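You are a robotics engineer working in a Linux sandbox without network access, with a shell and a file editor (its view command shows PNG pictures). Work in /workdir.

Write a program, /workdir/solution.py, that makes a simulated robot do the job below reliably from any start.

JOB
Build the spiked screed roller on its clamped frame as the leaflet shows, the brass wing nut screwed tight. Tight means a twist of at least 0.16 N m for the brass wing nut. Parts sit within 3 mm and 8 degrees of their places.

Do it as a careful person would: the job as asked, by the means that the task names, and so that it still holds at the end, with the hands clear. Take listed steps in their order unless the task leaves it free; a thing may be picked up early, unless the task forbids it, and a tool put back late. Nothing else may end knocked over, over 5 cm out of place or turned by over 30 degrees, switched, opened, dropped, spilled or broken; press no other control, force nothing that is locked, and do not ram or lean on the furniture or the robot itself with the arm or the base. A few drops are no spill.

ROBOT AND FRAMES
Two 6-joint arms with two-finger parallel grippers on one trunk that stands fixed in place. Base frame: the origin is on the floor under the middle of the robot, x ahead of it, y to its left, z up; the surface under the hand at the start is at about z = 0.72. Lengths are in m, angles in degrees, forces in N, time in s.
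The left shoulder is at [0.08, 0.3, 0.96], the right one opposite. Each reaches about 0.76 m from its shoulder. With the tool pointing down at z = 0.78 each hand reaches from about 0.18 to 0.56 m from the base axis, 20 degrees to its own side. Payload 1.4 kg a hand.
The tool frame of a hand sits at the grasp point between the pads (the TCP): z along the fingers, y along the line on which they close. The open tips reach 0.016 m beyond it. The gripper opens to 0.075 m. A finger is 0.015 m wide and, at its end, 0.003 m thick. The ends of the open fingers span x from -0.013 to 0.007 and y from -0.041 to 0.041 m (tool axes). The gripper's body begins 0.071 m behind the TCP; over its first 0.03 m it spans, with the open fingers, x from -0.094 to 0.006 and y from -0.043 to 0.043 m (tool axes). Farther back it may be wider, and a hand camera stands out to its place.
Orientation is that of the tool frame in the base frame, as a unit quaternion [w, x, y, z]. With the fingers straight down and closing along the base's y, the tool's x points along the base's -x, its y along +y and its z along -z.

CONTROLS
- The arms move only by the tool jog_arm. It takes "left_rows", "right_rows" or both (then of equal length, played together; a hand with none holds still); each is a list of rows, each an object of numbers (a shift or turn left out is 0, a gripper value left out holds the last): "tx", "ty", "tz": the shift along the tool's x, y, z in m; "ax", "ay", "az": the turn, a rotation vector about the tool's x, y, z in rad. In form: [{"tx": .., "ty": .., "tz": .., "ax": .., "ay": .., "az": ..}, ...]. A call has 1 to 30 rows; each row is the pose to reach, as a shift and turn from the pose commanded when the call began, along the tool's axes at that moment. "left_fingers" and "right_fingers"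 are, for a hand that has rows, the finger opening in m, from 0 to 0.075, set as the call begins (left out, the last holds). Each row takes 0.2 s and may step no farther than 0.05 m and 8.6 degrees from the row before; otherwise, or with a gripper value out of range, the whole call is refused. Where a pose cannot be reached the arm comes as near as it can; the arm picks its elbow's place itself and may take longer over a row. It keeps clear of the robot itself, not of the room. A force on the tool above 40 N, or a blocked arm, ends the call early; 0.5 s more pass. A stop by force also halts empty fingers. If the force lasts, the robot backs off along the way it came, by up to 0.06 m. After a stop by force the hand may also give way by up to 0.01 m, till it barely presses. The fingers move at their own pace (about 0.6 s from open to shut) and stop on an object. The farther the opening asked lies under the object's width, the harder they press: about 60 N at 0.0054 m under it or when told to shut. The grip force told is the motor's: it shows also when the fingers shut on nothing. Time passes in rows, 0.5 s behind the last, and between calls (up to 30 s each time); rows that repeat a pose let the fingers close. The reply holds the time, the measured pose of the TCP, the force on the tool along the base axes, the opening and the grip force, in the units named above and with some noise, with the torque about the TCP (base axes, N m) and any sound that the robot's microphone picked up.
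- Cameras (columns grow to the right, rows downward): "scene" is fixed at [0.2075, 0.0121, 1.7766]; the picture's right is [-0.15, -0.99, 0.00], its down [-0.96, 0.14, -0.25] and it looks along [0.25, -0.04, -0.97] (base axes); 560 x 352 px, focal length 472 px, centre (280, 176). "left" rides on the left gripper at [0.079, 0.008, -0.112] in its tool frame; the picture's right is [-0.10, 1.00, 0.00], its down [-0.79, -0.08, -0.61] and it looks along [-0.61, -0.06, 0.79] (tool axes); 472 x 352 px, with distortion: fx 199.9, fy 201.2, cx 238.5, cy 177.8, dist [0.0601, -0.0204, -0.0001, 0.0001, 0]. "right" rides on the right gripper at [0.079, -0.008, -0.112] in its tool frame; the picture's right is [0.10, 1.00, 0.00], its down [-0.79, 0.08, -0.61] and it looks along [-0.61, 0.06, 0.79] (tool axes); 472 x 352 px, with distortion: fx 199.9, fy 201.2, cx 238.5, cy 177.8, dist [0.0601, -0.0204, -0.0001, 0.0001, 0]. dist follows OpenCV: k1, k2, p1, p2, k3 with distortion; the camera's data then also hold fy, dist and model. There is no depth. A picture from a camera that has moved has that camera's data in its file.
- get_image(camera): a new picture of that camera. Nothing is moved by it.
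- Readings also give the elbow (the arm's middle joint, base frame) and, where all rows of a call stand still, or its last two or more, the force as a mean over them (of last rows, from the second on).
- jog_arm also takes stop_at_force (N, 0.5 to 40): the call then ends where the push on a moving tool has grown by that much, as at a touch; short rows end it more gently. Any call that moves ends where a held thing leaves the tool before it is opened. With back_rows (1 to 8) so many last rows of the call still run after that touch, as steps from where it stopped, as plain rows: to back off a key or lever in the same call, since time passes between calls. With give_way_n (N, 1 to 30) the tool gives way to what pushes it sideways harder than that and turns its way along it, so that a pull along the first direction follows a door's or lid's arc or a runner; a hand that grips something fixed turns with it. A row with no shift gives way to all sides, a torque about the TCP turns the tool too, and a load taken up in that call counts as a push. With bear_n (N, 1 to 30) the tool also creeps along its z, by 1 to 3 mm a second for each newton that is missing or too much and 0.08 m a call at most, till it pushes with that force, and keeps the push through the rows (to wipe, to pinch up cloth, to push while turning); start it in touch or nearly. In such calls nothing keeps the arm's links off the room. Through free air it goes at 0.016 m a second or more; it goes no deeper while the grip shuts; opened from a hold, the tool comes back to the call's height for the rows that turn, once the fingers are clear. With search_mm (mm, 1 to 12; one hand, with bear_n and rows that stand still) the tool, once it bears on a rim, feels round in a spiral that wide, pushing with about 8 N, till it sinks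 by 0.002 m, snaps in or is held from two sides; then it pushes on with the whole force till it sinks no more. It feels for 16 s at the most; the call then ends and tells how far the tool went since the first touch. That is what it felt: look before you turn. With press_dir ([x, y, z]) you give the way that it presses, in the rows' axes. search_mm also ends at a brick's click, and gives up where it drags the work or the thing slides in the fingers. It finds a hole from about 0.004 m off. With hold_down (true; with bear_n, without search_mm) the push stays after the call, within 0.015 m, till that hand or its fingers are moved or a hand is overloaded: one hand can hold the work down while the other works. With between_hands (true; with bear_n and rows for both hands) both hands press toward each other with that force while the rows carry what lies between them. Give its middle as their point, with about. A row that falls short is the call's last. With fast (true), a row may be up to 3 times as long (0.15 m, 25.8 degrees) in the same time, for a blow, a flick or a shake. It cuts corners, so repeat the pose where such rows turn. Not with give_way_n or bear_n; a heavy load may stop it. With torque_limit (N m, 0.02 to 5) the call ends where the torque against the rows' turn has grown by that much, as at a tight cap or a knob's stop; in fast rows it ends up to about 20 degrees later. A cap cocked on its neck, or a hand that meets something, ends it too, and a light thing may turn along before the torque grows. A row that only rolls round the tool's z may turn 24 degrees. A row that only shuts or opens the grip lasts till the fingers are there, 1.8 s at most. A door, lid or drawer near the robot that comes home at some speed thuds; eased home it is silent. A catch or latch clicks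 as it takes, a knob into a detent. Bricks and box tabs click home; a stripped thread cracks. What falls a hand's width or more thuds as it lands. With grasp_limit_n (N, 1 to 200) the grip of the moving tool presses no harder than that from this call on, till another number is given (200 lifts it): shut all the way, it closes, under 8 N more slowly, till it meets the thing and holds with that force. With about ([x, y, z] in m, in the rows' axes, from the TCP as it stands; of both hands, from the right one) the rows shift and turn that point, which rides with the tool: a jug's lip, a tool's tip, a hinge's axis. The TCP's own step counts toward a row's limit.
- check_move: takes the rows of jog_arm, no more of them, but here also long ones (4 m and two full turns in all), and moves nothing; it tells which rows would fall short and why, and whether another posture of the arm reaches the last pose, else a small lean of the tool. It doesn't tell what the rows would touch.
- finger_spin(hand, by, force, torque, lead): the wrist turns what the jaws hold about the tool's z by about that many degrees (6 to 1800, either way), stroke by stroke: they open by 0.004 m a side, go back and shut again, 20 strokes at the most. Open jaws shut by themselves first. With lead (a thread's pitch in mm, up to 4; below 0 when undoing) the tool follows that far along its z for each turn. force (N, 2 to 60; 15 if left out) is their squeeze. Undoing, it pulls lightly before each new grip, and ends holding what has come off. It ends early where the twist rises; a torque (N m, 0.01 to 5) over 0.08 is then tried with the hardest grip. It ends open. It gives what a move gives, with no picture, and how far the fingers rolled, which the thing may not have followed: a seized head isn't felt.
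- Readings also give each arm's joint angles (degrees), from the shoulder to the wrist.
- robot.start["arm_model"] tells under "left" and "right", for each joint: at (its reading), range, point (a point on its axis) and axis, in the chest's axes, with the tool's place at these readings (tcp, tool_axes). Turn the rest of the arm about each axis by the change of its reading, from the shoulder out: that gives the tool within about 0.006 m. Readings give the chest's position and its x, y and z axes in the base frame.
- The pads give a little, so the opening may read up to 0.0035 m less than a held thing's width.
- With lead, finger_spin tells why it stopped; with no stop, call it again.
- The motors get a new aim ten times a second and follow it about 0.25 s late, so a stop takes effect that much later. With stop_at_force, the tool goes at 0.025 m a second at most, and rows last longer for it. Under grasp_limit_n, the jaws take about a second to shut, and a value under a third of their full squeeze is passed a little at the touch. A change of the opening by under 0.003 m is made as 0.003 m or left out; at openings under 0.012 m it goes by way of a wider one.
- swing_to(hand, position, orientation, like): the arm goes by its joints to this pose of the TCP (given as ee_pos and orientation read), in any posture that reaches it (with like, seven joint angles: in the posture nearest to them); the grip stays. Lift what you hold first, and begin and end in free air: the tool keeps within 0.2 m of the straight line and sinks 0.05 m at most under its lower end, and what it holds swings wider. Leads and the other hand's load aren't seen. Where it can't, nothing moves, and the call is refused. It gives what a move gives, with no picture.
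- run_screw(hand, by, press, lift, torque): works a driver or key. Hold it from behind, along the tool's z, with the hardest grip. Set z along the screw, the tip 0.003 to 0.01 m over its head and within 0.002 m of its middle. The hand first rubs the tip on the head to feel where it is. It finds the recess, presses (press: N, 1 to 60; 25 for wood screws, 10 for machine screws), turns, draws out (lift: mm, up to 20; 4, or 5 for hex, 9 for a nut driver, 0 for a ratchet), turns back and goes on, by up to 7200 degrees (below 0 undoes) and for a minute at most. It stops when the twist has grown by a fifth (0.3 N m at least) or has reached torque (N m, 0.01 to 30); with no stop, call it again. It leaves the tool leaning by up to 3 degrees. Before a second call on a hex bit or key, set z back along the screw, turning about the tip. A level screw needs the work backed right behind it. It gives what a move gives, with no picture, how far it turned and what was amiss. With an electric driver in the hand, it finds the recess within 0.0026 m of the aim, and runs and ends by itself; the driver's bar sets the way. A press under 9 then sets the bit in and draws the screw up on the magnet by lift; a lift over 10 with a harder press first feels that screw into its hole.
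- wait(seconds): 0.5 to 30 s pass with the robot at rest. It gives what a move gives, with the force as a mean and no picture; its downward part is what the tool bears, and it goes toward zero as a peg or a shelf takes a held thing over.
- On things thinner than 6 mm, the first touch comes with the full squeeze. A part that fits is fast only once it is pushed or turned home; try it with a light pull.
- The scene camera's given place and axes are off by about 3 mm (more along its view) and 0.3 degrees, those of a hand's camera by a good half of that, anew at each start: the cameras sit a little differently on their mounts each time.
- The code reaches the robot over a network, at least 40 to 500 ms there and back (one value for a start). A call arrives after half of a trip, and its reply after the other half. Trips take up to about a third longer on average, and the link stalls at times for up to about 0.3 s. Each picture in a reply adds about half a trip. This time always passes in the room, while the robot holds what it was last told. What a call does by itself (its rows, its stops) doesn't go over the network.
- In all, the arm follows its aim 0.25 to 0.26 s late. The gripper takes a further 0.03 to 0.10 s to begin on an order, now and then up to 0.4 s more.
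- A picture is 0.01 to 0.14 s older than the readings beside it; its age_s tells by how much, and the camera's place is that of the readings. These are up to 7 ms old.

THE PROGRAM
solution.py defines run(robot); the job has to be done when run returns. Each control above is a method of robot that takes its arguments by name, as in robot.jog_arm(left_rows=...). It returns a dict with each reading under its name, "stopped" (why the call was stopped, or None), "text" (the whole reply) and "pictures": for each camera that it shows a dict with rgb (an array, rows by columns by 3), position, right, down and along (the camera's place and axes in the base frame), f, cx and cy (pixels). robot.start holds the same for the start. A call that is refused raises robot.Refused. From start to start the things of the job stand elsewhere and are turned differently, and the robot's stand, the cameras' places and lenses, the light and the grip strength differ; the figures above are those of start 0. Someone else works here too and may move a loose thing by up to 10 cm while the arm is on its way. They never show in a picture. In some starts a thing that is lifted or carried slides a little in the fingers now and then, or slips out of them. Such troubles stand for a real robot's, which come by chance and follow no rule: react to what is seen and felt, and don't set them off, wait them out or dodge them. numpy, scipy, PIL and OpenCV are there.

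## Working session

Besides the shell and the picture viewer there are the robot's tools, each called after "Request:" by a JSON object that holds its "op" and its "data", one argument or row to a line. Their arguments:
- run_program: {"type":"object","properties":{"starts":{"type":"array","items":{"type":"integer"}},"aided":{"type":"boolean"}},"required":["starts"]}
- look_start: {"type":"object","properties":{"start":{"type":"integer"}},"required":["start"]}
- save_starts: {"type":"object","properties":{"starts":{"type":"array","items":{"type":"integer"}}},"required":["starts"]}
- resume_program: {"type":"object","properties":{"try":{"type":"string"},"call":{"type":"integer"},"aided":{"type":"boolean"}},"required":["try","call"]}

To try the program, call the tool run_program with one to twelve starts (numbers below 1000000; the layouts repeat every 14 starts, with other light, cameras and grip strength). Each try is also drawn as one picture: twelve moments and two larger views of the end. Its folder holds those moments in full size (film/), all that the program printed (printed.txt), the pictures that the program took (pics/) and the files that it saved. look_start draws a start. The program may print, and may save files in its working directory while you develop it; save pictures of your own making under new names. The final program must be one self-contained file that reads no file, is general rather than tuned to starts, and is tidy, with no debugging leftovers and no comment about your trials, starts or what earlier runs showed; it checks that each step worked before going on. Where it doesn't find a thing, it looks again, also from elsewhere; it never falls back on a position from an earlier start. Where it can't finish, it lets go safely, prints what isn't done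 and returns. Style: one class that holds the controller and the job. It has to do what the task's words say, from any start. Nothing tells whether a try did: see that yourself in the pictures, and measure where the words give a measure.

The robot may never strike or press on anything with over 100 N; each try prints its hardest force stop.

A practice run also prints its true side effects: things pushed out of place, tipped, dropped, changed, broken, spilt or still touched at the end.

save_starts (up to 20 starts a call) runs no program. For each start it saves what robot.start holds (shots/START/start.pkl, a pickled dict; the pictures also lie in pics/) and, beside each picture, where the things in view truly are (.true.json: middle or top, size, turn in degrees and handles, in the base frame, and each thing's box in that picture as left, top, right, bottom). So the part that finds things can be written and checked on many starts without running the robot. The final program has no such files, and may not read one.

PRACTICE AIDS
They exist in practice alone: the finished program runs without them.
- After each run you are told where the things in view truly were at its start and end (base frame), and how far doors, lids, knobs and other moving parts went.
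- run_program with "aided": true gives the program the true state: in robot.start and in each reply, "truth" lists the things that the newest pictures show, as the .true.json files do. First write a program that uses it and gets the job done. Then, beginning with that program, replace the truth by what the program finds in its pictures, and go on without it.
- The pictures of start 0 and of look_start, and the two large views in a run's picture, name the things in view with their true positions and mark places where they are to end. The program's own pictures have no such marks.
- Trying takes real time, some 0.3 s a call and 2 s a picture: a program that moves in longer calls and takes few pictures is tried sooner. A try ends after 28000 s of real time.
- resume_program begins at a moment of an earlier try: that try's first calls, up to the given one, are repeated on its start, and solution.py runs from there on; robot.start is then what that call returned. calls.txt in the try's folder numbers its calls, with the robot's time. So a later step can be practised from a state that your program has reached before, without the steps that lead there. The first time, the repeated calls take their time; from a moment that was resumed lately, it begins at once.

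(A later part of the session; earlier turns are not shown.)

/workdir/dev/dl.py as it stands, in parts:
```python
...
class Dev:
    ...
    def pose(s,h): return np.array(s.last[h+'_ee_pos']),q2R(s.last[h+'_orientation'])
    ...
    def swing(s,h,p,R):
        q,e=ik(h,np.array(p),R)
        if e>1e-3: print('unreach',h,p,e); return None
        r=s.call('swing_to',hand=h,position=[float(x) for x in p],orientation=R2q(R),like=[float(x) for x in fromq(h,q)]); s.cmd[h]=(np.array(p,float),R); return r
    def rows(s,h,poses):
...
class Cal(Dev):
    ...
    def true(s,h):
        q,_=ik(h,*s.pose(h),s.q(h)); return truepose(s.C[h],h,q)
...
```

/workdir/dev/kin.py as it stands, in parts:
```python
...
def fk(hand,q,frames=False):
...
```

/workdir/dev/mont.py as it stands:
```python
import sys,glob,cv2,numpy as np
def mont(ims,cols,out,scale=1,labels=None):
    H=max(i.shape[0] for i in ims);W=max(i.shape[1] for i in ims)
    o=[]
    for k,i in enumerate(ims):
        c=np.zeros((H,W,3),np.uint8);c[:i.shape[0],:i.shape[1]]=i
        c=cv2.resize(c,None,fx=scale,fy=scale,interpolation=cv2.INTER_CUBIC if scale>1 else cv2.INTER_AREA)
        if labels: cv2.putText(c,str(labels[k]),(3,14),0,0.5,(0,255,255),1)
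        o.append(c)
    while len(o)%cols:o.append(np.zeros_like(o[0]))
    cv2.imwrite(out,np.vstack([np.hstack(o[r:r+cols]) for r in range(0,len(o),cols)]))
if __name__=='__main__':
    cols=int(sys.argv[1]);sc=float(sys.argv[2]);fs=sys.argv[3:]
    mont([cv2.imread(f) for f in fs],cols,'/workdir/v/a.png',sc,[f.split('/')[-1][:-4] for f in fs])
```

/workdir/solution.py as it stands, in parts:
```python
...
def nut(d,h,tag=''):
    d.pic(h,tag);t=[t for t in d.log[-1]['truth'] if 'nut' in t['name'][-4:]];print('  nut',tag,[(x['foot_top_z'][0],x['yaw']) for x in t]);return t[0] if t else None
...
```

View /workdir/v/a.png

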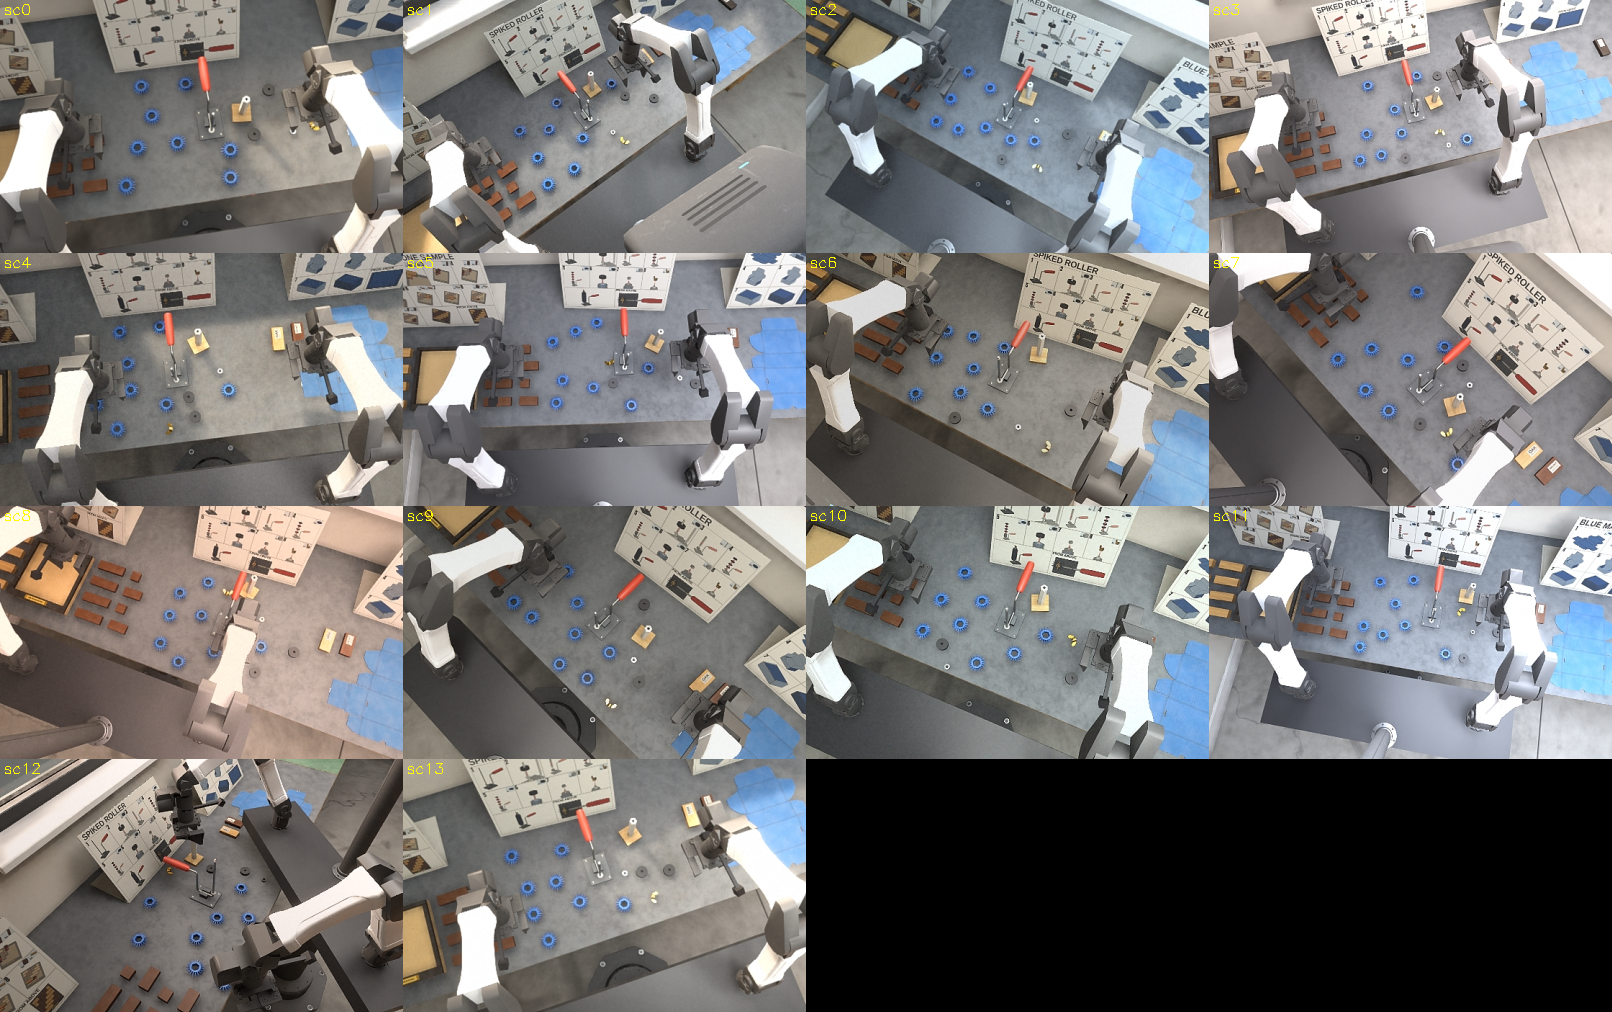

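```bash
cd /workdir; cat dev/sil.py dev/ringfit.py dev/cal3.py; cat runs/005_start0/solution.py; python - <<'EOF'
import pickle,numpy as np
np.set_printoptions(precision=2,suppress=True)
C=pickle.load(open('/workdir/dev/cal.pkl','rb'))
for k,d in C.items(): print(k,'off',np.degrees(d['off']),'comp',np.degrees(d['comp']),'gs',np.degrees(d['gs']),'base',d['base'][:3]*1000,np.degrees(d['base'][3:]),'cam',d['cam'][:3]*1000,np.degrees(d['cam'][3:]))
EOF
```

```text
import sys;sys.path.insert(0,'/workdir/dev')
from cam import *
from scipy.optimize import least_squares
def circle(r,z,n,a0=0,a1=2*np.pi,end=False):
    a=np.linspace(a0,a1,n,endpoint=end);return np.c_[r*np.cos(a),r*np.sin(a),np.full(n,z)]
def ring_solid(g):
    hub,af,z1,z2,tip,rb,rt,ph1,ph2=g
    w=[]
    for k in range(6):
        a0,a1=np.radians(60*k-30),np.radians(60*k+30)
        w.append(np.vstack([circle(r,z,n,a0,a1,True) for z in(-.008,.008) for r,n in((hub,6),(af/2/np.cos(np.pi/6),2))]))
    s=[]
    for z,ph in((z1,ph1),(z2,ph2)):
        for k in range(18):
            c=np.vstack([circle(rb,hub-0.001,6),circle(rt,tip,6)])[:,[2,0,1]]+[0,0,z]
            s.append(c@rz(np.radians(20*k+ph)).T)
    return [np.array(w),np.array(s)]
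def render(cam,solid,p,R,box,ss=4):
    x0,y0,x1,y1=box;m=np.zeros(((y1-y0)*ss,(x1-x0)*ss),np.uint8)
    for grp in solid:
        uv=np.round(((cam.proj(grp@R.T+p)-[x0,y0]+0.5)*ss-0.5)*16).astype(np.int32)
        for u in uv: cv2.fillConvexPoly(m,cv2.convexHull(u),255,cv2.LINE_8,4)
    return cv2.resize(m.astype(np.float32)/255,(x1-x0,y1-y0),interpolation=cv2.INTER_AREA)
def blue(rgb):
    f=np.log(rgb.astype(np.float32)+10);return f[...,2]-f[...,0]
if __name__=='__main__':
    from mont import mont
    import pickle
    L=pickle.load(open('runs/004_start0/log.pkl','rb'))
    g0=np.array([.018,.021,.004,-.004,.029,.0016,.0005,0,10])
    out=[]
    for li,P,yaw in((7,[0.308,-0.086,.728],174),(5,[0.308,-0.086,.728],174),(7,[0.394,-0.1,.728],-7),(12,[0.394,-0.1,.728],-7)):
        cam=Cam(L[li]['pic']);P=np.array(P);B=blue(cam.rgb)
        c=cam.proj(P);r=int(0.04*200/((P-cam.p)@cam.R[:,2])*1.2)
        box=[max(0,int(c[0])-r),max(0,int(c[1])-r),min(472,int(c[0])+r),int(c[1])+r];I=B[box[1]:box[3],box[0]:box[2]]
        sc=np.r_[[.001]*3,[.02]*3,[.0005]*5,.0003,.0003,2,2]
        def f(x,s,show=False):
            x=x*sc;g=g0+x[6:]
            m=render(cam,ring_solid(g),P+x[:3],Rot.from_rotvec(x[3:6]).as_matrix()@rz(np.radians(yaw)),box,6)
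            m=cv2.GaussianBlur(m,(0,0),np.hypot(s,.7));J=cv2.GaussianBlur(I,(0,0),s)
            A=np.c_[m.ravel(),np.ones(m.size)];co=np.linalg.lstsq(A,J.ravel(),rcond=None)[0]
            if show: return [np.clip((a-co[1])/co[0]*200+20,0,255).astype(np.uint8) for a in(I,(A@co).reshape(I.shape))]
            return np.r_[A@co-J.ravel(),0.03*x/sc,10*(x[10]/sc[10])]
        x=np.zeros(15)
        for s,n in((3,4),(1.5,6),(0.7,15),(0.4,15)):
            for it in range(8):
                r0=f(x,s);J=np.array([(f(x+0.3*e,s)-f(x-0.3*e,s))/0.6 for e in np.eye(15)[:n]]).T
                x[:n]-=np.linalg.lstsq(J,r0,rcond=None)[0]
        print(np.round(np.degrees(x[3:6]*sc[3:6]),1),np.round((g0+x[6:]*sc[6:])*np.r_[[1000]*7,1,1],2))
        out+=[cv2.resize(cv2.cvtColor(a,cv2.COLOR_GRAY2BGR),(330,330),interpolation=cv2.INTER_CUBIC) for a in f(x,0.2,True)]
    mont(out,4,'v/a.png')
import sys;sys.path.insert(0,'/workdir/dev')
from sil import *
def ring_solid():
    hub,af,z1,tip,rb,rt,ch,cd=.018,.0208,.004,.029,.002,.0006,.0012,.002
    w=[];k6=1/2/np.cos(np.pi/6)
    for k in range(6):
        a0,a1=np.radians(60*k-30),np.radians(60*k+30)
        w.append(np.vstack([circle(r,s*z,n,a0,a1,True) for s in(-1,1) for r,n,z in((hub,6,.008),(af*k6,2,.008-cd),((af+2*ch)*k6,2,.008))]))
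    s=[]
    for z in(z1,-z1):
        for k in range(18):
            c=np.vstack([circle(rb,hub-0.001,6),circle(rt,tip,6)])[:,[2,0,1]]+[0,0,z]
            s.append(c@rz(np.radians(20*k)).T)
    return [np.array(w),np.array(s)]
RING=ring_solid()
def fit_ring(cam,P,yaw=None,B=None):
    B=blue(cam.rgb) if B is None else B
    uv=cam.proj(P+np.vstack([circle(.036,z,12) for z in(-.01,.01)]))
    lo=np.maximum(np.floor(uv.min(0)-2),0).astype(int);hi=np.minimum(np.ceil(uv.max(0)+3),B.shape[::-1]).astype(int)
    box=[*lo,*hi];I=B[lo[1]:hi[1],lo[0]:hi[0]]
    a,b=np.percentile(I,[30,92]);I=np.clip(((I-a)/(b-a)-0.08)/0.62,0,1)
    d=P-cam.p;rng=np.linalg.norm(d);d/=rng;e1=np.cross(d,cam.R[:,1]);e1/=np.linalg.norm(e1);e2=np.cross(d,e1)
    px=rng/cam.f[0];size=0.029/px
    E=np.array([e1*px,e2*px,d*rng/size])
    def model(x):
        m=cv2.GaussianBlur(render(cam,RING,P+x[:3]@E,rz(x[3]/size),box,4),(0,0),0.6)
        return np.clip((m-0.08)/0.62,0,1)
    x=np.array([0,0,0,(yaw or 0)*size])
    for s,n,its in((size/6,2,3),(size/12,3,2),(0.6,4,4)):
        J=cv2.GaussianBlur(I,(0,0),s)
        f=lambda x:(cv2.GaussianBlur(model(x),(0,0),s)-J).ravel()
        if n==4 and yaw is None:
            x[3]=min(np.radians(np.arange(0,60,4))*size,key=lambda a:(f(np.r_[x[:3],a])**2).sum())
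        A=np.array([(f(x+0.4*e)-f(x-0.4*e))/0.8 for e in np.eye(4)[:n]]).T
        for it in range(its):
            r=f(x);x[:n]-=np.linalg.lstsq(A,r,rcond=None)[0]
    return P+x[:3]@E,x[3]/size,np.sqrt((r**2).sum()/(J**2).sum())
import sys;sys.path.insert(0,'/workdir/dev')
import cal2,time
from cal2 import *
from ringfit import fit_ring,blue
for run in runs:
    T,O=DATA[run];t=time.time();E=[];RR=[]
    for o in O:
        cam=o['cam']
        if o['h']!='scene':
            x,e=pnp(cam,T[o['idx']],o['uv']) if len(o['idx'])>3 else (np.zeros(6),0)
            cam=cam.moved(cam.p+x[:3],Rot.from_rotvec(x[3:]).as_matrix()@cam.R)
        B=blue(cam.rgb);uv=[];ok=[]
        for u,i in zip(o['uv'],o['idx']):
            P,yaw,e=fit_ring(cam,cam.onz(u,0.728),None,B);uv.append(cam.proj(P));E.append(e);ok.append(e<0.3)
            if e<0.16 and len(o['idx'])>4: RR.append(np.linalg.norm(P-cam.p)/np.linalg.norm(T[i]-cam.p))
        o['uv']=np.array(uv)[ok];o['idx']=o['idx'][ok]
    DATA[run]=(T,[o for o in O if len(o['idx'])>1])
    print(time.time()-t,len(E),np.percentile(E,[10,50,80,90,97]),np.percentile(RR,[10,50,90])*100)
pickle.dump(DATA,open('/tmp/cal3.pkl','wb'))
CAL={(r[10:],h[0:]):fit(r,h,['off','cam','base','comp','back','gs'],h=='left') for r in runs for h in('right','left')}
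pickle.dump({(int(k[0][4:]),k[1]):v for k,v in CAL.items()},open('/workdir/dev/cal.pkl','wb'))
import sys; sys.path.insert(0,'/workdir/dev')
from dl import *
def run(robot):
    d=Dev(robot)
    for h in ('left','right'): d.park(h)
    d.pic('scene')
    rng=np.random.default_rng(1)
    rings=np.array([t['centre'] for t in robot.start['truth'] if t['name']=='spike ring'])
    for h in ('right','left'):
        sg=1 if h=='left' else -1
        d.swing(h,[0.3,sg*0.25,1.05],tool(-sg*20,25))
        n=0
        while n<36:
            q=np.radians([rng.uniform(-5,70)*-sg,rng.uniform(-30,50),rng.uniform(40,130),rng.uniform(10,85),rng.uniform(-40,40),rng.uniform(-90,90)])
            p,R=fk(h,q)
            c=p+R@CAMP[h]
            if min(p[2],c[2])<0.98 or p[0]>0.6 or p[0]<0.2 or R[2,2]>-0.6: continue
            al=R@[-0.61,0,0.79];dn=R@[-0.79,0,-0.61];rt=R[:,1]
            v=rings-c; x=v@rt/(v@al); y=v@dn/(v@al)
            if ((v@al>0)&(abs(x)<1.0)&(y>-0.8)&(y<-0.05)).sum()<5: continue
            try: d.swing(h,p,R)
            except robot.Refused as e: print('ref',e); continue
            d.call('wait',seconds=0.5); d.pic(h,'cal'); n+=1
        if h=='right':
            for p,yaw,tilt in (([0.6,0.0,1.03],20,55),([0.64,0.05,1.03],25,60),([0.62,-0.1,1.03],10,50)):
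                if d.swing(h,p,tool(yaw,tilt)): d.pic(h,'leaf')
        d.park(h)
    d.save()
(0, 'right') off [-0.02  0.69 -0.24  0.74 -0.13 -1.45] comp [-0.    0.04  0.06  0.44  1.08  0.  ] gs [ 0.    0.03 -0.01  0.05  0.1  -0.  ] base [ 1.72 -1.04 -0.98] [ 0.31 -1.15 -0.  ] cam [ 0.26 -0.28  0.9 ] [-0.04  0.09  0.01]
(0, 'left') off [-0.08  0.88 -0.22  4.5  -0.06  1.13] comp [-0.    0.03  0.05  0.23  0.4   0.  ] gs [-0.    0.04 -0.01  0.18  0.15  0.  ] base [19.21 -0.41 -3.21] [ 0.47 -1.21 -0.  ] cam [-0.13  1.41  2.99] [-0.02 -0.06 -0.03]
(13, 'right') off [ 0.09  0.22 -0.61 -1.13  0.28 -2.56] comp [ 0.    0.07  0.07  0.38  1.   -0.  ] gs [-0.    0.01 -0.02 -0.15  0.07 -0.  ] base [-6.54  0.34 -3.47] [ 0.06 -1.    0.  ] cam [-1.05  1.35 -0.31] [-0.29 -0.03 -0.05]
(13, 'left') off [ 0.02  0.85  0.67  4.56 -1.44  0.62] comp [ 0.    0.02 -0.05  0.25  0.12  0.  ] gs [ 0.    0.03  0.03  0.18  0.15 -0.  ] base [21.95 -2.82 -1.98] [ 0.34 -1.04  0.  ] cam [-2.01 -0.33  0.69] [ 0.12 -0.19  0.02]
```

```bash
cd /workdir; python - <<'EOF'
import sys;sys.path.insert(0,'dev')
import pickle,cv2,numpy as np
from mont import mont
L=pickle.load(open(f'runs/009_start0/log.pkl','rb'))
print([(i,l['cam'][0],l['tag']) for i,l in enumerate(L)])
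sel=[]
for tag,k in (('pregrasp',0),('disc',0),('pregrasp',1),('core',0),('pregrasp',2),('ring',0),('ring',-1),('disc',-1),('collar',0)):
    c=[l for l in L if l['tag']==tag]
    if c: sel.append(c[k])
mont([np.ascontiguousarray(l['pic']['rgb'][:230,110:370,::-1][::-1,::-1]) for l in sel],3,'v/a.png',1.9,[l['tag'] for l in sel])
EOF
```

```text
[(0, 'r', 'pregrasp'), (1, 'r', 'disc'), (2, 'r', 'after'), (3, 'r', 'pregrasp'), (4, 'r', 'core'), (5, 'r', 'after'), (6, 'r', 'pregrasp'), (7, 'r', 'ring'), (8, 'r', 'ring2'), (9, 'r', 'after'), (10, 'r', 'pregrasp'), (11, 'r', 'ring'), (12, 'r', 'ring2'), (13, 'r', 'after'), (14, 'l', 'pregrasp'), (15, 'l', 'ring'), (16, 'l', 'ring2'), (17, 'l', 'after'), (18, 'l', 'pregrasp'), (19, 'l', 'ring'), (20, 'l', 'ring2'), (21, 'l', 'after'), (22, 'l', 'pregrasp'), (23, 'l', 'ring'), (24, 'l', 'ring2'), (25, 'l', 'after'), (26, 'l', 'pregrasp'), (27, 'l', 'ring'), (28, 'l', 'ring2'), (29, 'l', 'after'), (30, 'l', 'pregrasp'), (31, 'l', 'ring'), (32, 'l', 'ring2'), (33, 'l', 'after'), (34, 'l', 'pregrasp'), (35, 'l', 'ring'), (36, 'l', 'ring2'), (37, 'l', 'after'), (38, 'r', 'pregrasp'), (39, 'r', 'disc'), (40, 'r', 'after'), (41, 'r', 'pregrasp'), (42, 'r', 'collar'), (43, 'r', 'after')]
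```

View /workdir/v/a.png

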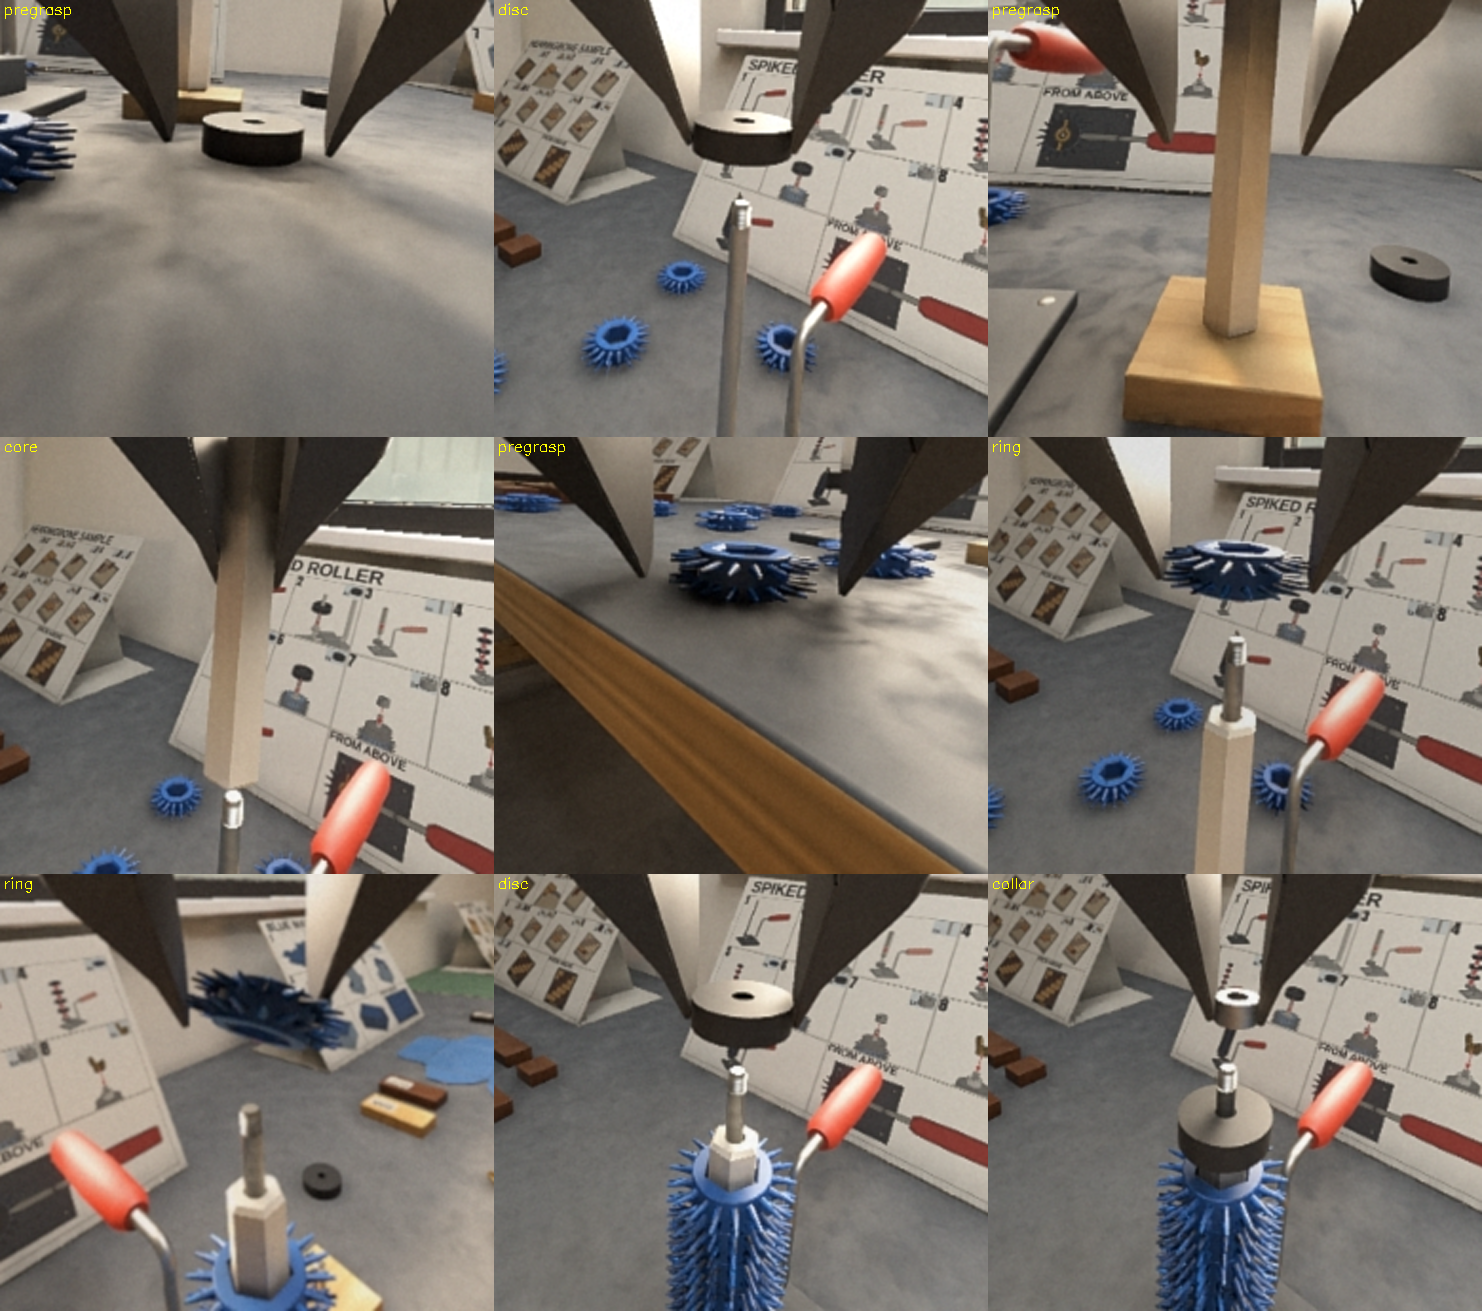

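```bash
mkdir -p /workdir/src; cd /workdir; cat > src/a_base.py <<'EOF'
"""Builds the spiked screed roller on its clamped frame and tightens the wing nut.

The arms are first calibrated against the parts on the table. Each part is then found by fitting
its outline to camera pictures, taken with a tilted hand, measured in the fingers and felt onto
the axle. Lengths are in m; angles are in rad unless they are written with DEG.
"""
import itertools
from types import SimpleNamespace as Record

import cv2
import numpy as np
from scipy import ndimage
from scipy.optimize import least_squares
from scipy.spatial.transform import Rotation

DEG = np.pi / 180
X, Y, Z = np.eye(3)
TABLE = 0.72
HANDS = ("left", "right")
SIDE = {"left": 1, "right": -1}


# ---------------------------------------------------------------- geometry

def spin(axis, angle):
    """Rotation matrices about the x, y or z axis (0, 1, 2)."""
    angle = np.asarray(angle, float)
    i, j = (axis + 1) % 3, (axis + 2) % 3
    R = np.zeros(angle.shape + (3, 3))
    R[..., axis, axis] = 1
    R[..., i, i] = R[..., j, j] = np.cos(angle)
    R[..., j, i] = np.sin(angle)
    R[..., i, j] = -R[..., j, i]
    return R


def turned(vector):
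    return Rotation.from_rotvec(vector).as_matrix()


def turn_vector(R):
    return Rotation.from_matrix(R).as_rotvec()


def apply(R, v):
    return (R @ np.asarray(v, float)[..., None])[..., 0]


def back(R):
    return np.swapaxes(R, -1, -2)


def length(v):
    return np.linalg.norm(v, axis=-1)


def apart(a, b):
    """Distance as seen from above."""
    return length(np.asarray(a)[..., :2] - np.asarray(b)[..., :2])


def bearing(v):
    return np.arctan2(v[..., 1], v[..., 0])


def heading(yaw):
    return spin(2, yaw)[..., 0]


def wrap(angle, period=2 * np.pi):
    return (angle + period / 2) % period - period / 2


def at_height(p, z):
    return np.array([p[0], p[1], z])


def tool(yaw, tilt):
    """Tool axes with level jaws, the fingers pointing `tilt` from straight down toward `yaw`."""
    return spin(2, yaw) @ spin(1, np.pi - np.asarray(tilt))


def tool_yaw(R):
    return bearing(R[..., 1]) - np.pi / 2


def tool_tilt(R):
    return np.arctan2(-R[..., 2, 0], -R[..., 2, 2])


def between(start, end, step, turn_step=7 * DEG):
    """Poses on the straight way from one pose to another, without the first."""
    (p, R), (p1, R1) = start, end
    w = turn_vector(R.T @ R1)
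    n = int(max(length(p1 - p) / step, length(w) / turn_step)) + 1
    share = np.arange(1, n + 1)[:, None] / n
    return p + share * (p1 - p), R @ turned(share * w)


# ---------------------------------------------------------------- the arms

SHOULDER = {hand: np.array([0.06, 0.3 * SIDE[hand], 0.96]) for hand in HANDS}
JOINT_AXES = (2, 1, 1, 1, 0, 2)
LINKS = np.array([[0.02, 0, 0], [0, 0, 0.264], [-0.06, 0, 0.245], [0, 0, 0.074], [0, 0, 0], [0.044, 0, 0.1663]])
LOWEST = np.array([-148, -88, 14, -88, -88, -118]) * DEG
HIGHEST = np.array([148, 118, 175, 88, 88, 118]) * DEG

# An arm's errors: joint offsets, sag per N m, play, the mount's turn and shift, the camera's turn and shift.
ERROR_UNIT = np.repeat([DEG, DEG, DEG, DEG, 0.001, DEG, 0.001], [6, 6, 6, 3, 3, 3, 3])
ERROR_MEAN = ERROR_UNIT * np.r_[0, 0.6, 0, 0, 0, 0, 0, 0.04, 0.04, 0.33, 0.6, 0, 0, 0.03, 0, 0.08, 0.12, 0,
                                0.2, -1.0, 0, np.zeros(9)]
ERROR_SPREAD = ERROR_UNIT * np.r_[1.5, 1.5, 1.5, 4, 2, 2.5, 0, 0.05, 0.06, 0.2, 0.5, 0, 0, 0.04, 0.04, 0.15, 0.1, 0,
                                  0.5, 0.5, 0, 20, 8, 8, 0.2, 0.2, 0.2, 2, 2, 2]


def forward(hand, q):
    """The tool's position and axes, and a point on and the direction of each joint's axis."""
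    p, R = SHOULDER[hand] + np.zeros(q.shape[:-1] + (3,)), np.eye(3)
    points, axes = [], []
    for j, axis in enumerate(JOINT_AXES):
        R = R @ spin(axis, q[..., j])
        points.append(p)
        axes.append(R[..., axis])
        p = p + R @ LINKS[j]
    return p, R, np.stack(points, -2), np.stack(axes, -2)


def inverse(hand, p, R):
    """The joint angles of a pose, and how far the tightest joint is from its limit (below 0: out of reach)."""
    wrist = p - R @ LINKS[5] - SHOULDER[hand]
    swing = bearing(wrist)
    M = spin(2, -swing) @ R
    pitch = np.arctan2(M[..., 0, 2], M[..., 2, 2]) % (2 * np.pi)
    out = length(wrist[..., :2]) - LINKS[0, 0] - LINKS[3, 2] * np.sin(pitch)
    up = wrist[..., 2] - LINKS[3, 2] * np.cos(pitch)
    upper, fore = length(LINKS[1:3])
    cosine = (out ** 2 + up ** 2 - upper ** 2 - fore ** 2) / (2 * upper * fore)
    bend = np.arccos(np.clip(cosine, -1, 1))
    shoulder = np.arctan2(out, up) - np.arctan2(fore * np.sin(bend), upper + fore * np.cos(bend))
    elbow = bend + np.arctan2(-LINKS[2, 0], LINKS[2, 2])
    q = np.stack([swing, shoulder, elbow, pitch - shoulder - elbow, -np.arcsin(np.clip(M[..., 1, 2], -1, 1)),
                  np.arctan2(M[..., 1, 0], M[..., 1, 1])], -1)
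    margins = np.minimum(q - LOWEST, HIGHEST - q)
    margins[..., 2] = np.minimum(margins[..., 2], 3 * (0.995 - cosine))
    return q, margins.min(-1)


def joint_load(hand, q):
    """Roughly the torque of the arm's weight on each joint."""
    _, R, points, axes = forward(hand, q)
    masses = ((points[..., 1:3, :].mean(-2), 12, 1), (points[..., 2:4, :].mean(-2), 10, 2),
              (points[..., 4, :], 5, 3), (points[..., 4, :] + 0.06 * R[..., 2], 8, 5))
    return sum((np.cross(centre[..., None, :] - points, -weight * Z) * axes).sum(-1) * (np.arange(6) <= last)
               for centre, weight, last in masses)


def corrected(hand, errors, q, p, R, load=None):
    """The true pose of something on the hand that is read as (p, R) at the joint angles q."""
    load = joint_load(hand, q) if load is None else load
    p0, R0 = forward(hand, q)[:2]
    p1, R1 = forward(hand, q + errors[:6] + errors[6:12] * load + errors[12:18] * np.tanh(load / 0.05))[:2]
    mount = turned(errors[18:21])
    A = mount @ R1 @ back(R0)
    return SHOULDER[hand] + errors[21:24] + apply(mount, p1 - SHOULDER[hand]) + apply(A, p - p0), A @ R


def corrected_camera(hand, errors, q, p, R, load=None):
    if hand in HANDS:
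        p, R = corrected(hand, errors, q, p, R, load)
    return p + R @ errors[27:30], R @ turned(errors[24:27])


# ---------------------------------------------------------------- cameras

def make_view(camera, picture, opening):
    """A picture with its lens, its camera's pose as read, and the joint angles behind that pose."""
    u, _, vt = np.linalg.svd(np.array([picture["right"], picture["down"], picture["along"]], float).T)
    p, R = np.array(picture["position"], float), u @ vt
    return Record(camera=camera, rgb=np.asarray(picture["rgb"]), read=(p, R), p=p, R=R, opening=opening,
                  focal=np.array([picture["f"], picture.get("fy") or picture["f"]]),
                  middle=np.array([picture["cx"], picture["cy"]]),
                  lens=np.array(picture.get("dist", np.zeros(5)), float))


def through_lens(view, local):
    depth = np.maximum(local[..., 2], 0.01)
    x, y = local[..., 0] / depth, local[..., 1] / depth
    k1, k2, p1, p2, k3 = view.lens
    r2 = np.minimum(x * x + y * y, 2.6)
    gain = 1 + r2 * (k1 + r2 * (k2 + r2 * k3))
    return np.stack([x * gain + 2 * p1 * x * y + p2 * (r2 + 2 * x * x),
                     y * gain + 2 * p2 * x * y + p1 * (r2 + 2 * y * y)], -1) * view.focal + view.middle


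def project(view, points):
    return through_lens(view, (points - view.p) @ view.R)


def on_level(view, pixels, z):
    """Where the lines of sight through the pixels meet the height z."""
    K = np.array([[view.focal[0], 0, view.middle[0]], [0, view.focal[1], view.middle[1]], [0, 0, 1]])
    flat = cv2.undistortPoints(np.reshape(pixels, (-1, 1, 2)).astype(float), K, view.lens)[:, 0]
    rays = np.c_[flat, np.ones(len(flat))] @ view.R.T
    return view.p + rays * (z - view.p[2]) / np.minimum(rays[:, 2:], -1e-3)


def sample(image, pixels):
    """The image's values at a two-dimensional array of pixel positions; zero outside it."""
    return cv2.remap(image, np.asarray(pixels, np.float32), None, cv2.INTER_LINEAR)
EOF
cat > /tmp/t.py <<'EOF'
import sys;sys.path[:0]=['/workdir/src','/workdir/dev']
from a_base import *
import kin,pickle,json,glob
np.set_printoptions(precision=2,suppress=True,linewidth=160)
rng=np.random.default_rng(0)
q=rng.uniform([-1,-.5,.5,-1,-1,-1.5],[1,1,2.2,1.2,1,1.5],(5,6))
p,R,_,_=forward('left',q);print(np.abs(p[0]-kin.fk('left',q[0])[0]).max(),np.abs(inverse('left',p,R)[0]-q).max(1))
print(np.degrees([tool_yaw(tool(.3,.5)),tool_tilt(tool(.3,.5))]),np.abs(tool(.3,.5)-kin.tool(.3/DEG,.5/DEG)).max())
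for z in (.737,.80,.86,.96,1.03):
  for d in (0,45):
    o=[]
    for t in (-25,0,20,30,35,40,45,50,55,60):
        r=np.arange(.15,.8,.002);P=SHOULDER['right']*[1,1,0]+np.c_[r,0*r,z+0*r];ok=r[inverse('right',P,np.broadcast_to(tool(d*DEG,t*DEG),(len(r),3,3)))[1]>5*DEG]
        o.append(f'{t}:{ok.min():.2f}-{ok.max():.2f}' if len(ok) else f'{t}:none')
    print(z,d,' '.join(o))
EOF
python /tmp/t.py
```

```text
0.0 [6.28 0.   0.   6.28 0.  ]
[17.19 28.65] 0.0
0.737 0 -25:0.15-0.38 0:0.15-0.49 20:0.17-0.57 30:0.21-0.61 35:0.23-0.63 40:0.25-0.65 45:0.26-0.67 50:0.28-0.69 55:0.31-0.70 60:0.36-0.71
0.737 45 -25:0.15-0.41 0:0.15-0.50 20:0.15-0.56 30:0.18-0.59 35:0.19-0.60 40:0.20-0.62 45:0.20-0.63 50:0.20-0.64 55:0.20-0.65 60:0.15-0.66
0.8 0 -25:0.15-0.35 0:0.15-0.48 20:0.15-0.57 30:0.18-0.61 35:0.21-0.63 40:0.23-0.65 45:0.26-0.67 50:0.28-0.69 55:0.30-0.70 60:0.31-0.72
0.8 45 -25:0.15-0.40 0:0.15-0.49 20:0.15-0.55 30:0.15-0.58 35:0.15-0.60 40:0.17-0.61 45:0.18-0.63 50:0.18-0.64 55:0.19-0.65 60:0.15-0.66
0.86 0 -25:0.15-0.31 0:0.15-0.47 20:0.15-0.55 30:0.15-0.60 35:0.15-0.62 40:0.15-0.64 45:0.19-0.66 50:0.24-0.68 55:0.27-0.70 60:0.30-0.71
0.86 45 -25:0.15-0.36 0:0.15-0.48 20:0.15-0.54 30:0.15-0.57 35:0.15-0.59 40:0.15-0.60 45:0.15-0.62 50:0.15-0.63 55:0.15-0.64 60:0.15-0.66
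0.96 0 -25:none 0:0.15-0.38 20:0.15-0.51 30:0.15-0.56 35:0.15-0.58 40:0.15-0.61 45:0.15-0.63 50:0.15-0.65 55:0.15-0.67 60:0.16-0.69
0.96 45 -25:none 0:0.15-0.40 20:0.15-0.50 30:0.15-0.53 35:0.15-0.55 40:0.15-0.56 45:0.15-0.58 50:0.15-0.60 55:0.15-0.62 60:0.15-0.63
1.03 0 -25:none 0:none 20:0.15-0.46 30:0.15-0.52 35:0.15-0.54 40:0.15-0.57 45:0.15-0.59 50:0.15-0.62 55:0.15-0.64 60:0.15-0.66
1.03 45 -25:none 0:none 20:0.15-0.42 30:0.15-0.48 35:0.15-0.50 40:0.15-0.52 45:0.16-0.54 50:0.16-0.56 55:0.17-0.58 60:0.18-0.60
```

```bash
cd /workdir; cat > dev/design.py <<'EOF'
import sys;sys.path[:0]=['/workdir/src','/workdir/dev']
from a_base import *
import pickle,json,glob
np.set_printoptions(precision=2,suppress=True,linewidth=160)
def truth(i):
    T={}
    for f in glob.glob(f'/workdir/shots/{i}/pics/*.true.json'):
        j=json.load(open(f));j=j if isinstance(j,list) else j.get('things',j)
        for t in j: T[(t['name'],tuple(t.get('centre') or t.get('middle') or t.get('top')))]=t
    return [(n,np.array(c)) for n,c in T]
CP=np.array([.079,0,-.112]);CR=np.array([[0,1,0],[-.79,0,-.61],[-.61,0,.79]]).T
def pose(hand,C,c):
    b,r,z,t,aim,roll=c;S=SHOULDER[hand];p=at_height(S+r*heading(bearing(C-S)+b*DEG),z)
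    return p,tool(bearing(C-p+0.25*heading(bearing(C-S)))+aim*DEG,t*DEG)@spin(2,roll*DEG)
cands=list(itertools.product((-30,0,30),(.25,.35,.45),(1.02,1.1),(5,20,35,50),(-35,0,35),(-35,0,35)))
act=np.nonzero(ERROR_SPREAD)[0];E=np.eye(30)[act]*ERROR_SPREAD*0.01
cases=[]
for i in (0,2,5,7,8,11,12):
    rings=np.array([c for n,c in truth(i) if n=='spike ring']);C=rings.mean(0);print(i,len(rings),C)
    for hand in HANDS:
        if apart(C,SHOULDER[hand])>0.62: continue
        P=[pose(hand,C,c) for c in cands];p=np.array([a for a,b in P]);R=np.array([b for a,b in P]);q,sl=inverse(hand,p,R)
        cp=p+R@CP;cR=R@CR;ok=(sl>6*DEG)&(cp[:,2]>1.02)
        def uv(e):
            a,b=corrected_camera(hand,e,q,cp,cR);v=(rings[None]-a[:,None])@b;return 200*v[...,:2]/v[...,2:],v[...,2]
        u0,dep=uv(ERROR_MEAN);vis=(dep>0)&(abs(u0[...,0])<205)&(u0[...,1]>-155)&(u0[...,1]<np.where(abs(u0[...,0])>120,0,-48))&(length(rings[None]-cp[:,None])<0.62)
        J=np.stack([(uv(ERROR_MEAN+e)[0]-u0)*100 for e in E],-1)*(vis&ok[:,None])[...,None,None]/0.3
        # ring positions free
        n=len(rings);JL=np.zeros(J.shape[:3]+(2*n,))
        for k in range(n):
            for a in range(2):
                rings[k,a]+=1e-4;JL[:,k,:,2*k+a]=(uv(ERROR_MEAN)[0]-u0)[:,k]/1e-4*0.002/0.3*(vis[:,k]&ok)[:,None];rings[k,a]-=1e-4
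        J=np.concatenate([J,JL],-1).reshape(len(cands),2*n,-1)
        # per-view pose jitter 0.08 deg ~0.3 px common to all rings
        W=np.linalg.inv(np.eye(2*n)+np.kron(np.ones((n,n)),np.eye(2)));H=np.einsum('cia,ij,cjb->cab',J,W,J)
        S=SHOULDER[hand];G=[]
        for b,r,z,t,d in itertools.product((-15,15),(.4,.55),(.74,.95),(35,45),(-35,0,35)):
            a=bearing(C-S)+b*DEG;tp=at_height(S+r*heading(a),z);tR=tool(a+d*DEG,t*DEG);tq=inverse(hand,tp,tR)[0];p0,R0=corrected(hand,ERROR_MEAN,tq,tp,tR)
            g=[]
            for e in E:
                p1,R1=corrected(hand,ERROR_MEAN+e,tq,tp,tR);g.append(np.r_[(p1-p0)*1000,turn_vector(R1@R0.T)/DEG*3]*100)
            g=np.c_[np.array(g).T,np.zeros((6,2*n))];g[0,len(act)::2]=-2/n;g[1,len(act)+1::2]=-2/n;G.append(g)
        cases.append([np.eye(H.shape[1]),H,np.array(G),ok])
chosen=[]
for step in range(16):
    cost=np.zeros(len(cands))
    for A,H,G,ok in cases:
        M=np.einsum('kia,kib->ab',G,G)/len(G);cost+=np.sqrt(np.einsum('cab,ba->c',np.linalg.inv(A+H),M))
    b=cost.argmin();chosen.append(cands[b]);o=[]
    for c in cases: c[0]=c[0]+c[1][b];o.append(np.sqrt(np.einsum('kia,ab,kib->i',c[2],np.linalg.inv(c[0]),c[2])/len(c[2])))
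    print(cands[b],np.mean([c[3][b] for c in cases]).round(2),np.mean(o,0)/[1,1,1,3,3,3],np.max(o,0)/[1,1,1,3,3,3])
EOF
timeout 500 python dev/design.py
```

```text
0 8 [0.47 0.07 0.73]
2 8 [0.43 0.16 0.73]
5 8 [0.47 0.04 0.73]
7 8 [0.46 0.05 0.73]
8 8 [ 0.4  -0.15  0.73]
11 8 [0.4  0.06 0.73]
12 8 [0.47 0.01 0.73]
(0, 0.35, 1.02, 35, 0, 35) 1.0 [7.21 6.46 6.91 0.82 0.89 0.6 ] [10.75  7.54  9.48  1.12  1.37  1.11]
(30, 0.35, 1.02, 35, 0, 0) 1.0 [3.96 3.51 3.94 0.48 0.5  0.41] [4.81 3.9  4.61 0.57 0.67 0.5 ]
(-30, 0.35, 1.02, 50, 0, -35) 1.0 [3.07 2.71 3.58 0.35 0.36 0.35] [3.35 3.12 3.75 0.39 0.43 0.41]
(30, 0.25, 1.1, 35, 0, 35) 0.93 [2.25 2.07 2.88 0.32 0.32 0.33] [3.24 2.45 3.75 0.34 0.37 0.39]
(30, 0.45, 1.02, 35, 0, 35) 0.86 [1.95 1.72 2.41 0.27 0.27 0.32] [3.24 2.45 3.75 0.33 0.36 0.38]
(-30, 0.25, 1.1, 35, -35, -35) 1.0 [1.65 1.48 2.19 0.25 0.25 0.32] [2.43 2.13 3.48 0.32 0.33 0.37]
(0, 0.45, 1.02, 20, -35, 35) 1.0 [1.5  1.33 1.97 0.23 0.23 0.3 ] [2.23 1.68 2.91 0.28 0.3  0.37]
(0, 0.45, 1.02, 20, 35, -35) 1.0 [1.41 1.23 1.82 0.21 0.21 0.3 ] [2.04 1.6  2.68 0.24 0.27 0.36]
(-30, 0.45, 1.02, 50, -35, -35) 1.0 [1.29 1.12 1.73 0.19 0.19 0.29] [1.59 1.46 2.48 0.22 0.24 0.32]
(30, 0.45, 1.02, 50, 35, 35) 1.0 [1.19 1.05 1.62 0.19 0.18 0.29] [1.36 1.38 1.97 0.22 0.23 0.32]
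(-30, 0.45, 1.02, 20, -35, -35) 1.0 [1.14 1.   1.55 0.18 0.18 0.28] [1.33 1.33 1.91 0.2  0.23 0.32]
(30, 0.25, 1.02, 50, 35, 35) 1.0 [1.11 0.97 1.47 0.17 0.17 0.28] [1.3  1.3  1.8  0.19 0.22 0.31]
(-30, 0.25, 1.1, 35, 0, -35) 0.93 [1.08 0.95 1.41 0.17 0.17 0.28] [1.26 1.26 1.8  0.19 0.22 0.31]
(30, 0.25, 1.02, 50, 0, 35) 1.0 [1.06 0.92 1.35 0.17 0.17 0.28] [1.22 1.22 1.65 0.18 0.22 0.31]
(0, 0.45, 1.02, 20, 0, 0) 1.0 [1.04 0.91 1.3  0.16 0.16 0.28] [1.21 1.2  1.62 0.18 0.22 0.31]
(30, 0.45, 1.02, 20, 35, 35) 1.0 [1.03 0.89 1.25 0.16 0.16 0.28] [1.2  1.18 1.46 0.18 0.22 0.31]
```

```bash
cd /workdir; cat > src/c_control.py <<'EOF'


class RollerBuilder:
    """Drives both arms in calibrated coordinates and does the job with them."""

    def __init__(self, robot):
        self.robot = robot
        self.reading = robot.start
        self.errors = {"left": ERROR_MEAN.copy(), "right": ERROR_MEAN.copy(), "scene": np.zeros(30)}
        self.command = {hand: self.read_pose(hand) for hand in HANDS}
        self.views = []

    # ------------------------------------------------------------ moving

    def read_pose(self, hand):
        R = Rotation.from_quat(np.roll(self.reading[hand + "_orientation"], -1)).as_matrix()
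        return np.array(self.reading[hand + "_ee_pos"], float), R

    def as_true(self, hand, p, R):
        return corrected(hand, self.errors[hand], inverse(hand, p, R)[0], p, R)

    def as_read(self, hand, p, R):
        p_read, R_read = p, R
        for _ in range(4):
            p_true, R_true = self.as_true(hand, p_read, R_read)
            p_read, R_read = p_read + p - p_true, R @ back(R_true) @ R_read
        return p_read, R_read

    def pose(self, hand):
        """Where the tool is."""
        return self.as_true(hand, *self.read_pose(hand))

    def aim(self, hand):
        """Where the tool was told to be."""
        return self.as_true(hand, *self.command[hand])

    def opening(self, hand):
        return self.reading[hand + "_gripper_width"]

    def follow(self, hand, p, R, fingers=None, **options):
        """Takes the tool through these poses, one to a row. False if it was stopped on the way."""
        p, R = self.as_read(hand, p, R)
        if fingers is not None:
            options[hand + "_fingers"] = float(fingers)
        for first in range(0, len(p), 30):
            p0, R0 = self.command[hand]
            ps, Rs = p[first:first + 30], R[first:first + 30]
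            rows = [dict(zip(("tx", "ty", "tz", "ax", "ay", "az"), row))
                    for row in np.c_[(ps - p0) @ R0, turn_vector(R0.T @ Rs)].tolist()]
            self.reading = self.robot.jog_arm(**{hand + "_rows": rows}, **options)
            if self.reading["stopped"]:
                self.command[hand] = self.read_pose(hand)
                return False
            self.command[hand] = ps[-1], Rs[-1]
        return True

    def move(self, hand, p, R=None, step=0.03, **options):
        start = self.aim(hand)
        return self.follow(hand, *between(start, (p, start[1] if R is None else R), step), **options)

    def shift(self, hand, by, step=0.03, **options):
        return self.move(hand, self.aim(hand)[0] + by, step=step, **options)

    def swing(self, hand, p, R):
        """Goes by the joints, high above the table. False if the pose cannot be had."""
        p, R = self.as_read(hand, p, R)
        q, margin = inverse(hand, p, R)
        if margin < 3 * DEG:
            return False
        q, sign = q / DEG, -SIDE[hand]
        try:
            self.reading = self.robot.swing_to(
                hand=hand, position=p.tolist(), orientation=np.roll(Rotation.from_matrix(R).as_quat(), 1).tolist(),
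                like=np.array([sign * q[0], q[1], 0, q[2], q[3], sign * q[4] + 90, sign * q[5]]).tolist())
        except self.robot.Refused:
            return False
        self.command[hand] = self.read_pose(hand) if self.reading["stopped"] else (p, R)
        return not self.reading["stopped"]

    def park(self, hand):
        self.swing(hand, np.array([0.19, 0.53 * SIDE[hand], 1.05]), tool(60 * DEG * SIDE[hand], 20 * DEG))

    def rise(self, hand):
        """Lifts a hand from where it begins to above everything on the table."""
        p, R = self.aim(hand)
        self.move(hand, p + 0.05 * Z)
        self.move(hand, at_height(p - 0.04 * heading(tool_yaw(R)), 1.03), tool(tool_yaw(R), 25 * DEG))

    # ------------------------------------------------------------ looking

    def look(self, camera):
        picture = self.robot.get_image(camera=camera)["pictures"][camera]
        view = make_view(camera, picture, self.opening(camera) if camera in HANDS else None)
        view.q = inverse(camera, *self.read_pose(camera))[0] if camera in HANDS else np.zeros(6)
        self.place_camera(view)
        return view

    def place_camera(self, view):
        view.p, view.R = corrected_camera(view.camera, self.errors[view.camera], view.q, *view.read)

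    def survey(self, hand, centre):
        """Pictures of the work from above, taken in postures that differ in every joint."""
        views = []
        toward = bearing(centre - SHOULDER[hand])
        for swing, out, z, tilt, aside, roll in SURVEY:
            p = at_height(SHOULDER[hand] + out * heading(toward + swing * DEG), z)
            yaw = bearing(centre + 0.25 * heading(toward) - p) + aside * DEG
            if self.swing(hand, p, tool(yaw, tilt * DEG) @ spin(2, roll * DEG)):
                self.reading = self.robot.wait(seconds=0.5)
                views.append(self.look(hand))
        self.park(hand)
        return views
EOF
cat >> src/a_base.py <<'EOF'


# Survey poses: swing about the shoulder, distance from it, height, tilt, aim to the side, roll.
SURVEY = ((-30, 0.25, 1.10, 35, -35, -35), (-30, 0.35, 1.02, 50, 0, -35), (-30, 0.45, 1.02, 50, -35, -35),
          (-30, 0.44, 1.02, 22, -35, -35), (-20, 0.33, 1.02, 12, 0, 0), (0, 0.44, 1.02, 22, 35, -35),
          (0, 0.35, 1.02, 35, 0, 35), (0, 0.44, 1.02, 22, -35, 35), (20, 0.33, 1.02, 12, 0, 0),
          (30, 0.45, 1.02, 35, 0, 35), (30, 0.45, 1.02, 50, 35, 35), (30, 0.35, 1.02, 35, 0, 0),
          (30, 0.25, 1.02, 50, 35, 35), (30, 0.25, 1.10, 35, 0, 35))
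EOF
cat > dev/hook.py <<'EOF'


# ======== development only
import pickle, time, zlib
class Spy:
    def __init__(s, robot):
        s.r = robot; s.start = robot.start; s.Refused = robot.Refused; s.truth = robot.start.get('truth'); s.log = []; s.n = 0; s.last = robot.start; s.pics = 0
    def __getattr__(s, name):
        def call(**k):
            s.n += 1
            try: r = getattr(s.r, name)(**k)
            except s.Refused as e: print('  REFUSED', s.n, name, e); raise
            if name == 'get_image':
                s.truth = r.get('truth'); s.pics += 1
            elif 'time_s' in r: s.last = r
            if r.get('stopped'): print('  STOP', s.n, name, r['stopped'])
            if r.get('heard'): print('  HEARD', s.n, r['heard'])
            return r
        return call
def pack(view):
    d = {k: v for k, v in vars(view).items() if k in ('camera','read','p','R','opening','focal','middle','lens','q')}
    d['png'] = cv2.imencode('.png', view.rgb)[1]
    return d
EOF
cat > /tmp/tail.py <<'EOF'
def run(robot):
    spy = Spy(robot); b = RollerBuilder(spy); log = []
    look = b.look
    def logged(camera):
        v = look(camera); log.append(dict(pack(v), truth=spy.truth, n=spy.n)); return v
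    b.look = logged
    try:
        print('start', [b.read_pose(h)[0] for h in HANDS])
        for h in HANDS: b.rise(h); b.park(h)
        b.look('scene')
        T = [t for t in spy.truth + robot.start['truth'] if t['name'] in ('spike ring', 'end disc', 'six-sided core')]
        C = np.mean([t['centre'] for t in T], 0)
        for h in HANDS: print(h, len(b.survey(h, C)))
    finally:
        pickle.dump(log, open('log.pkl', 'wb'))
EOF
cat src/a_base.py src/c_control.py dev/hook.py /tmp/tail.py > solution.py; df -h /workdir | tail -1
```

```text
/dev/vda        252G  1.8G   80G   3% /
```

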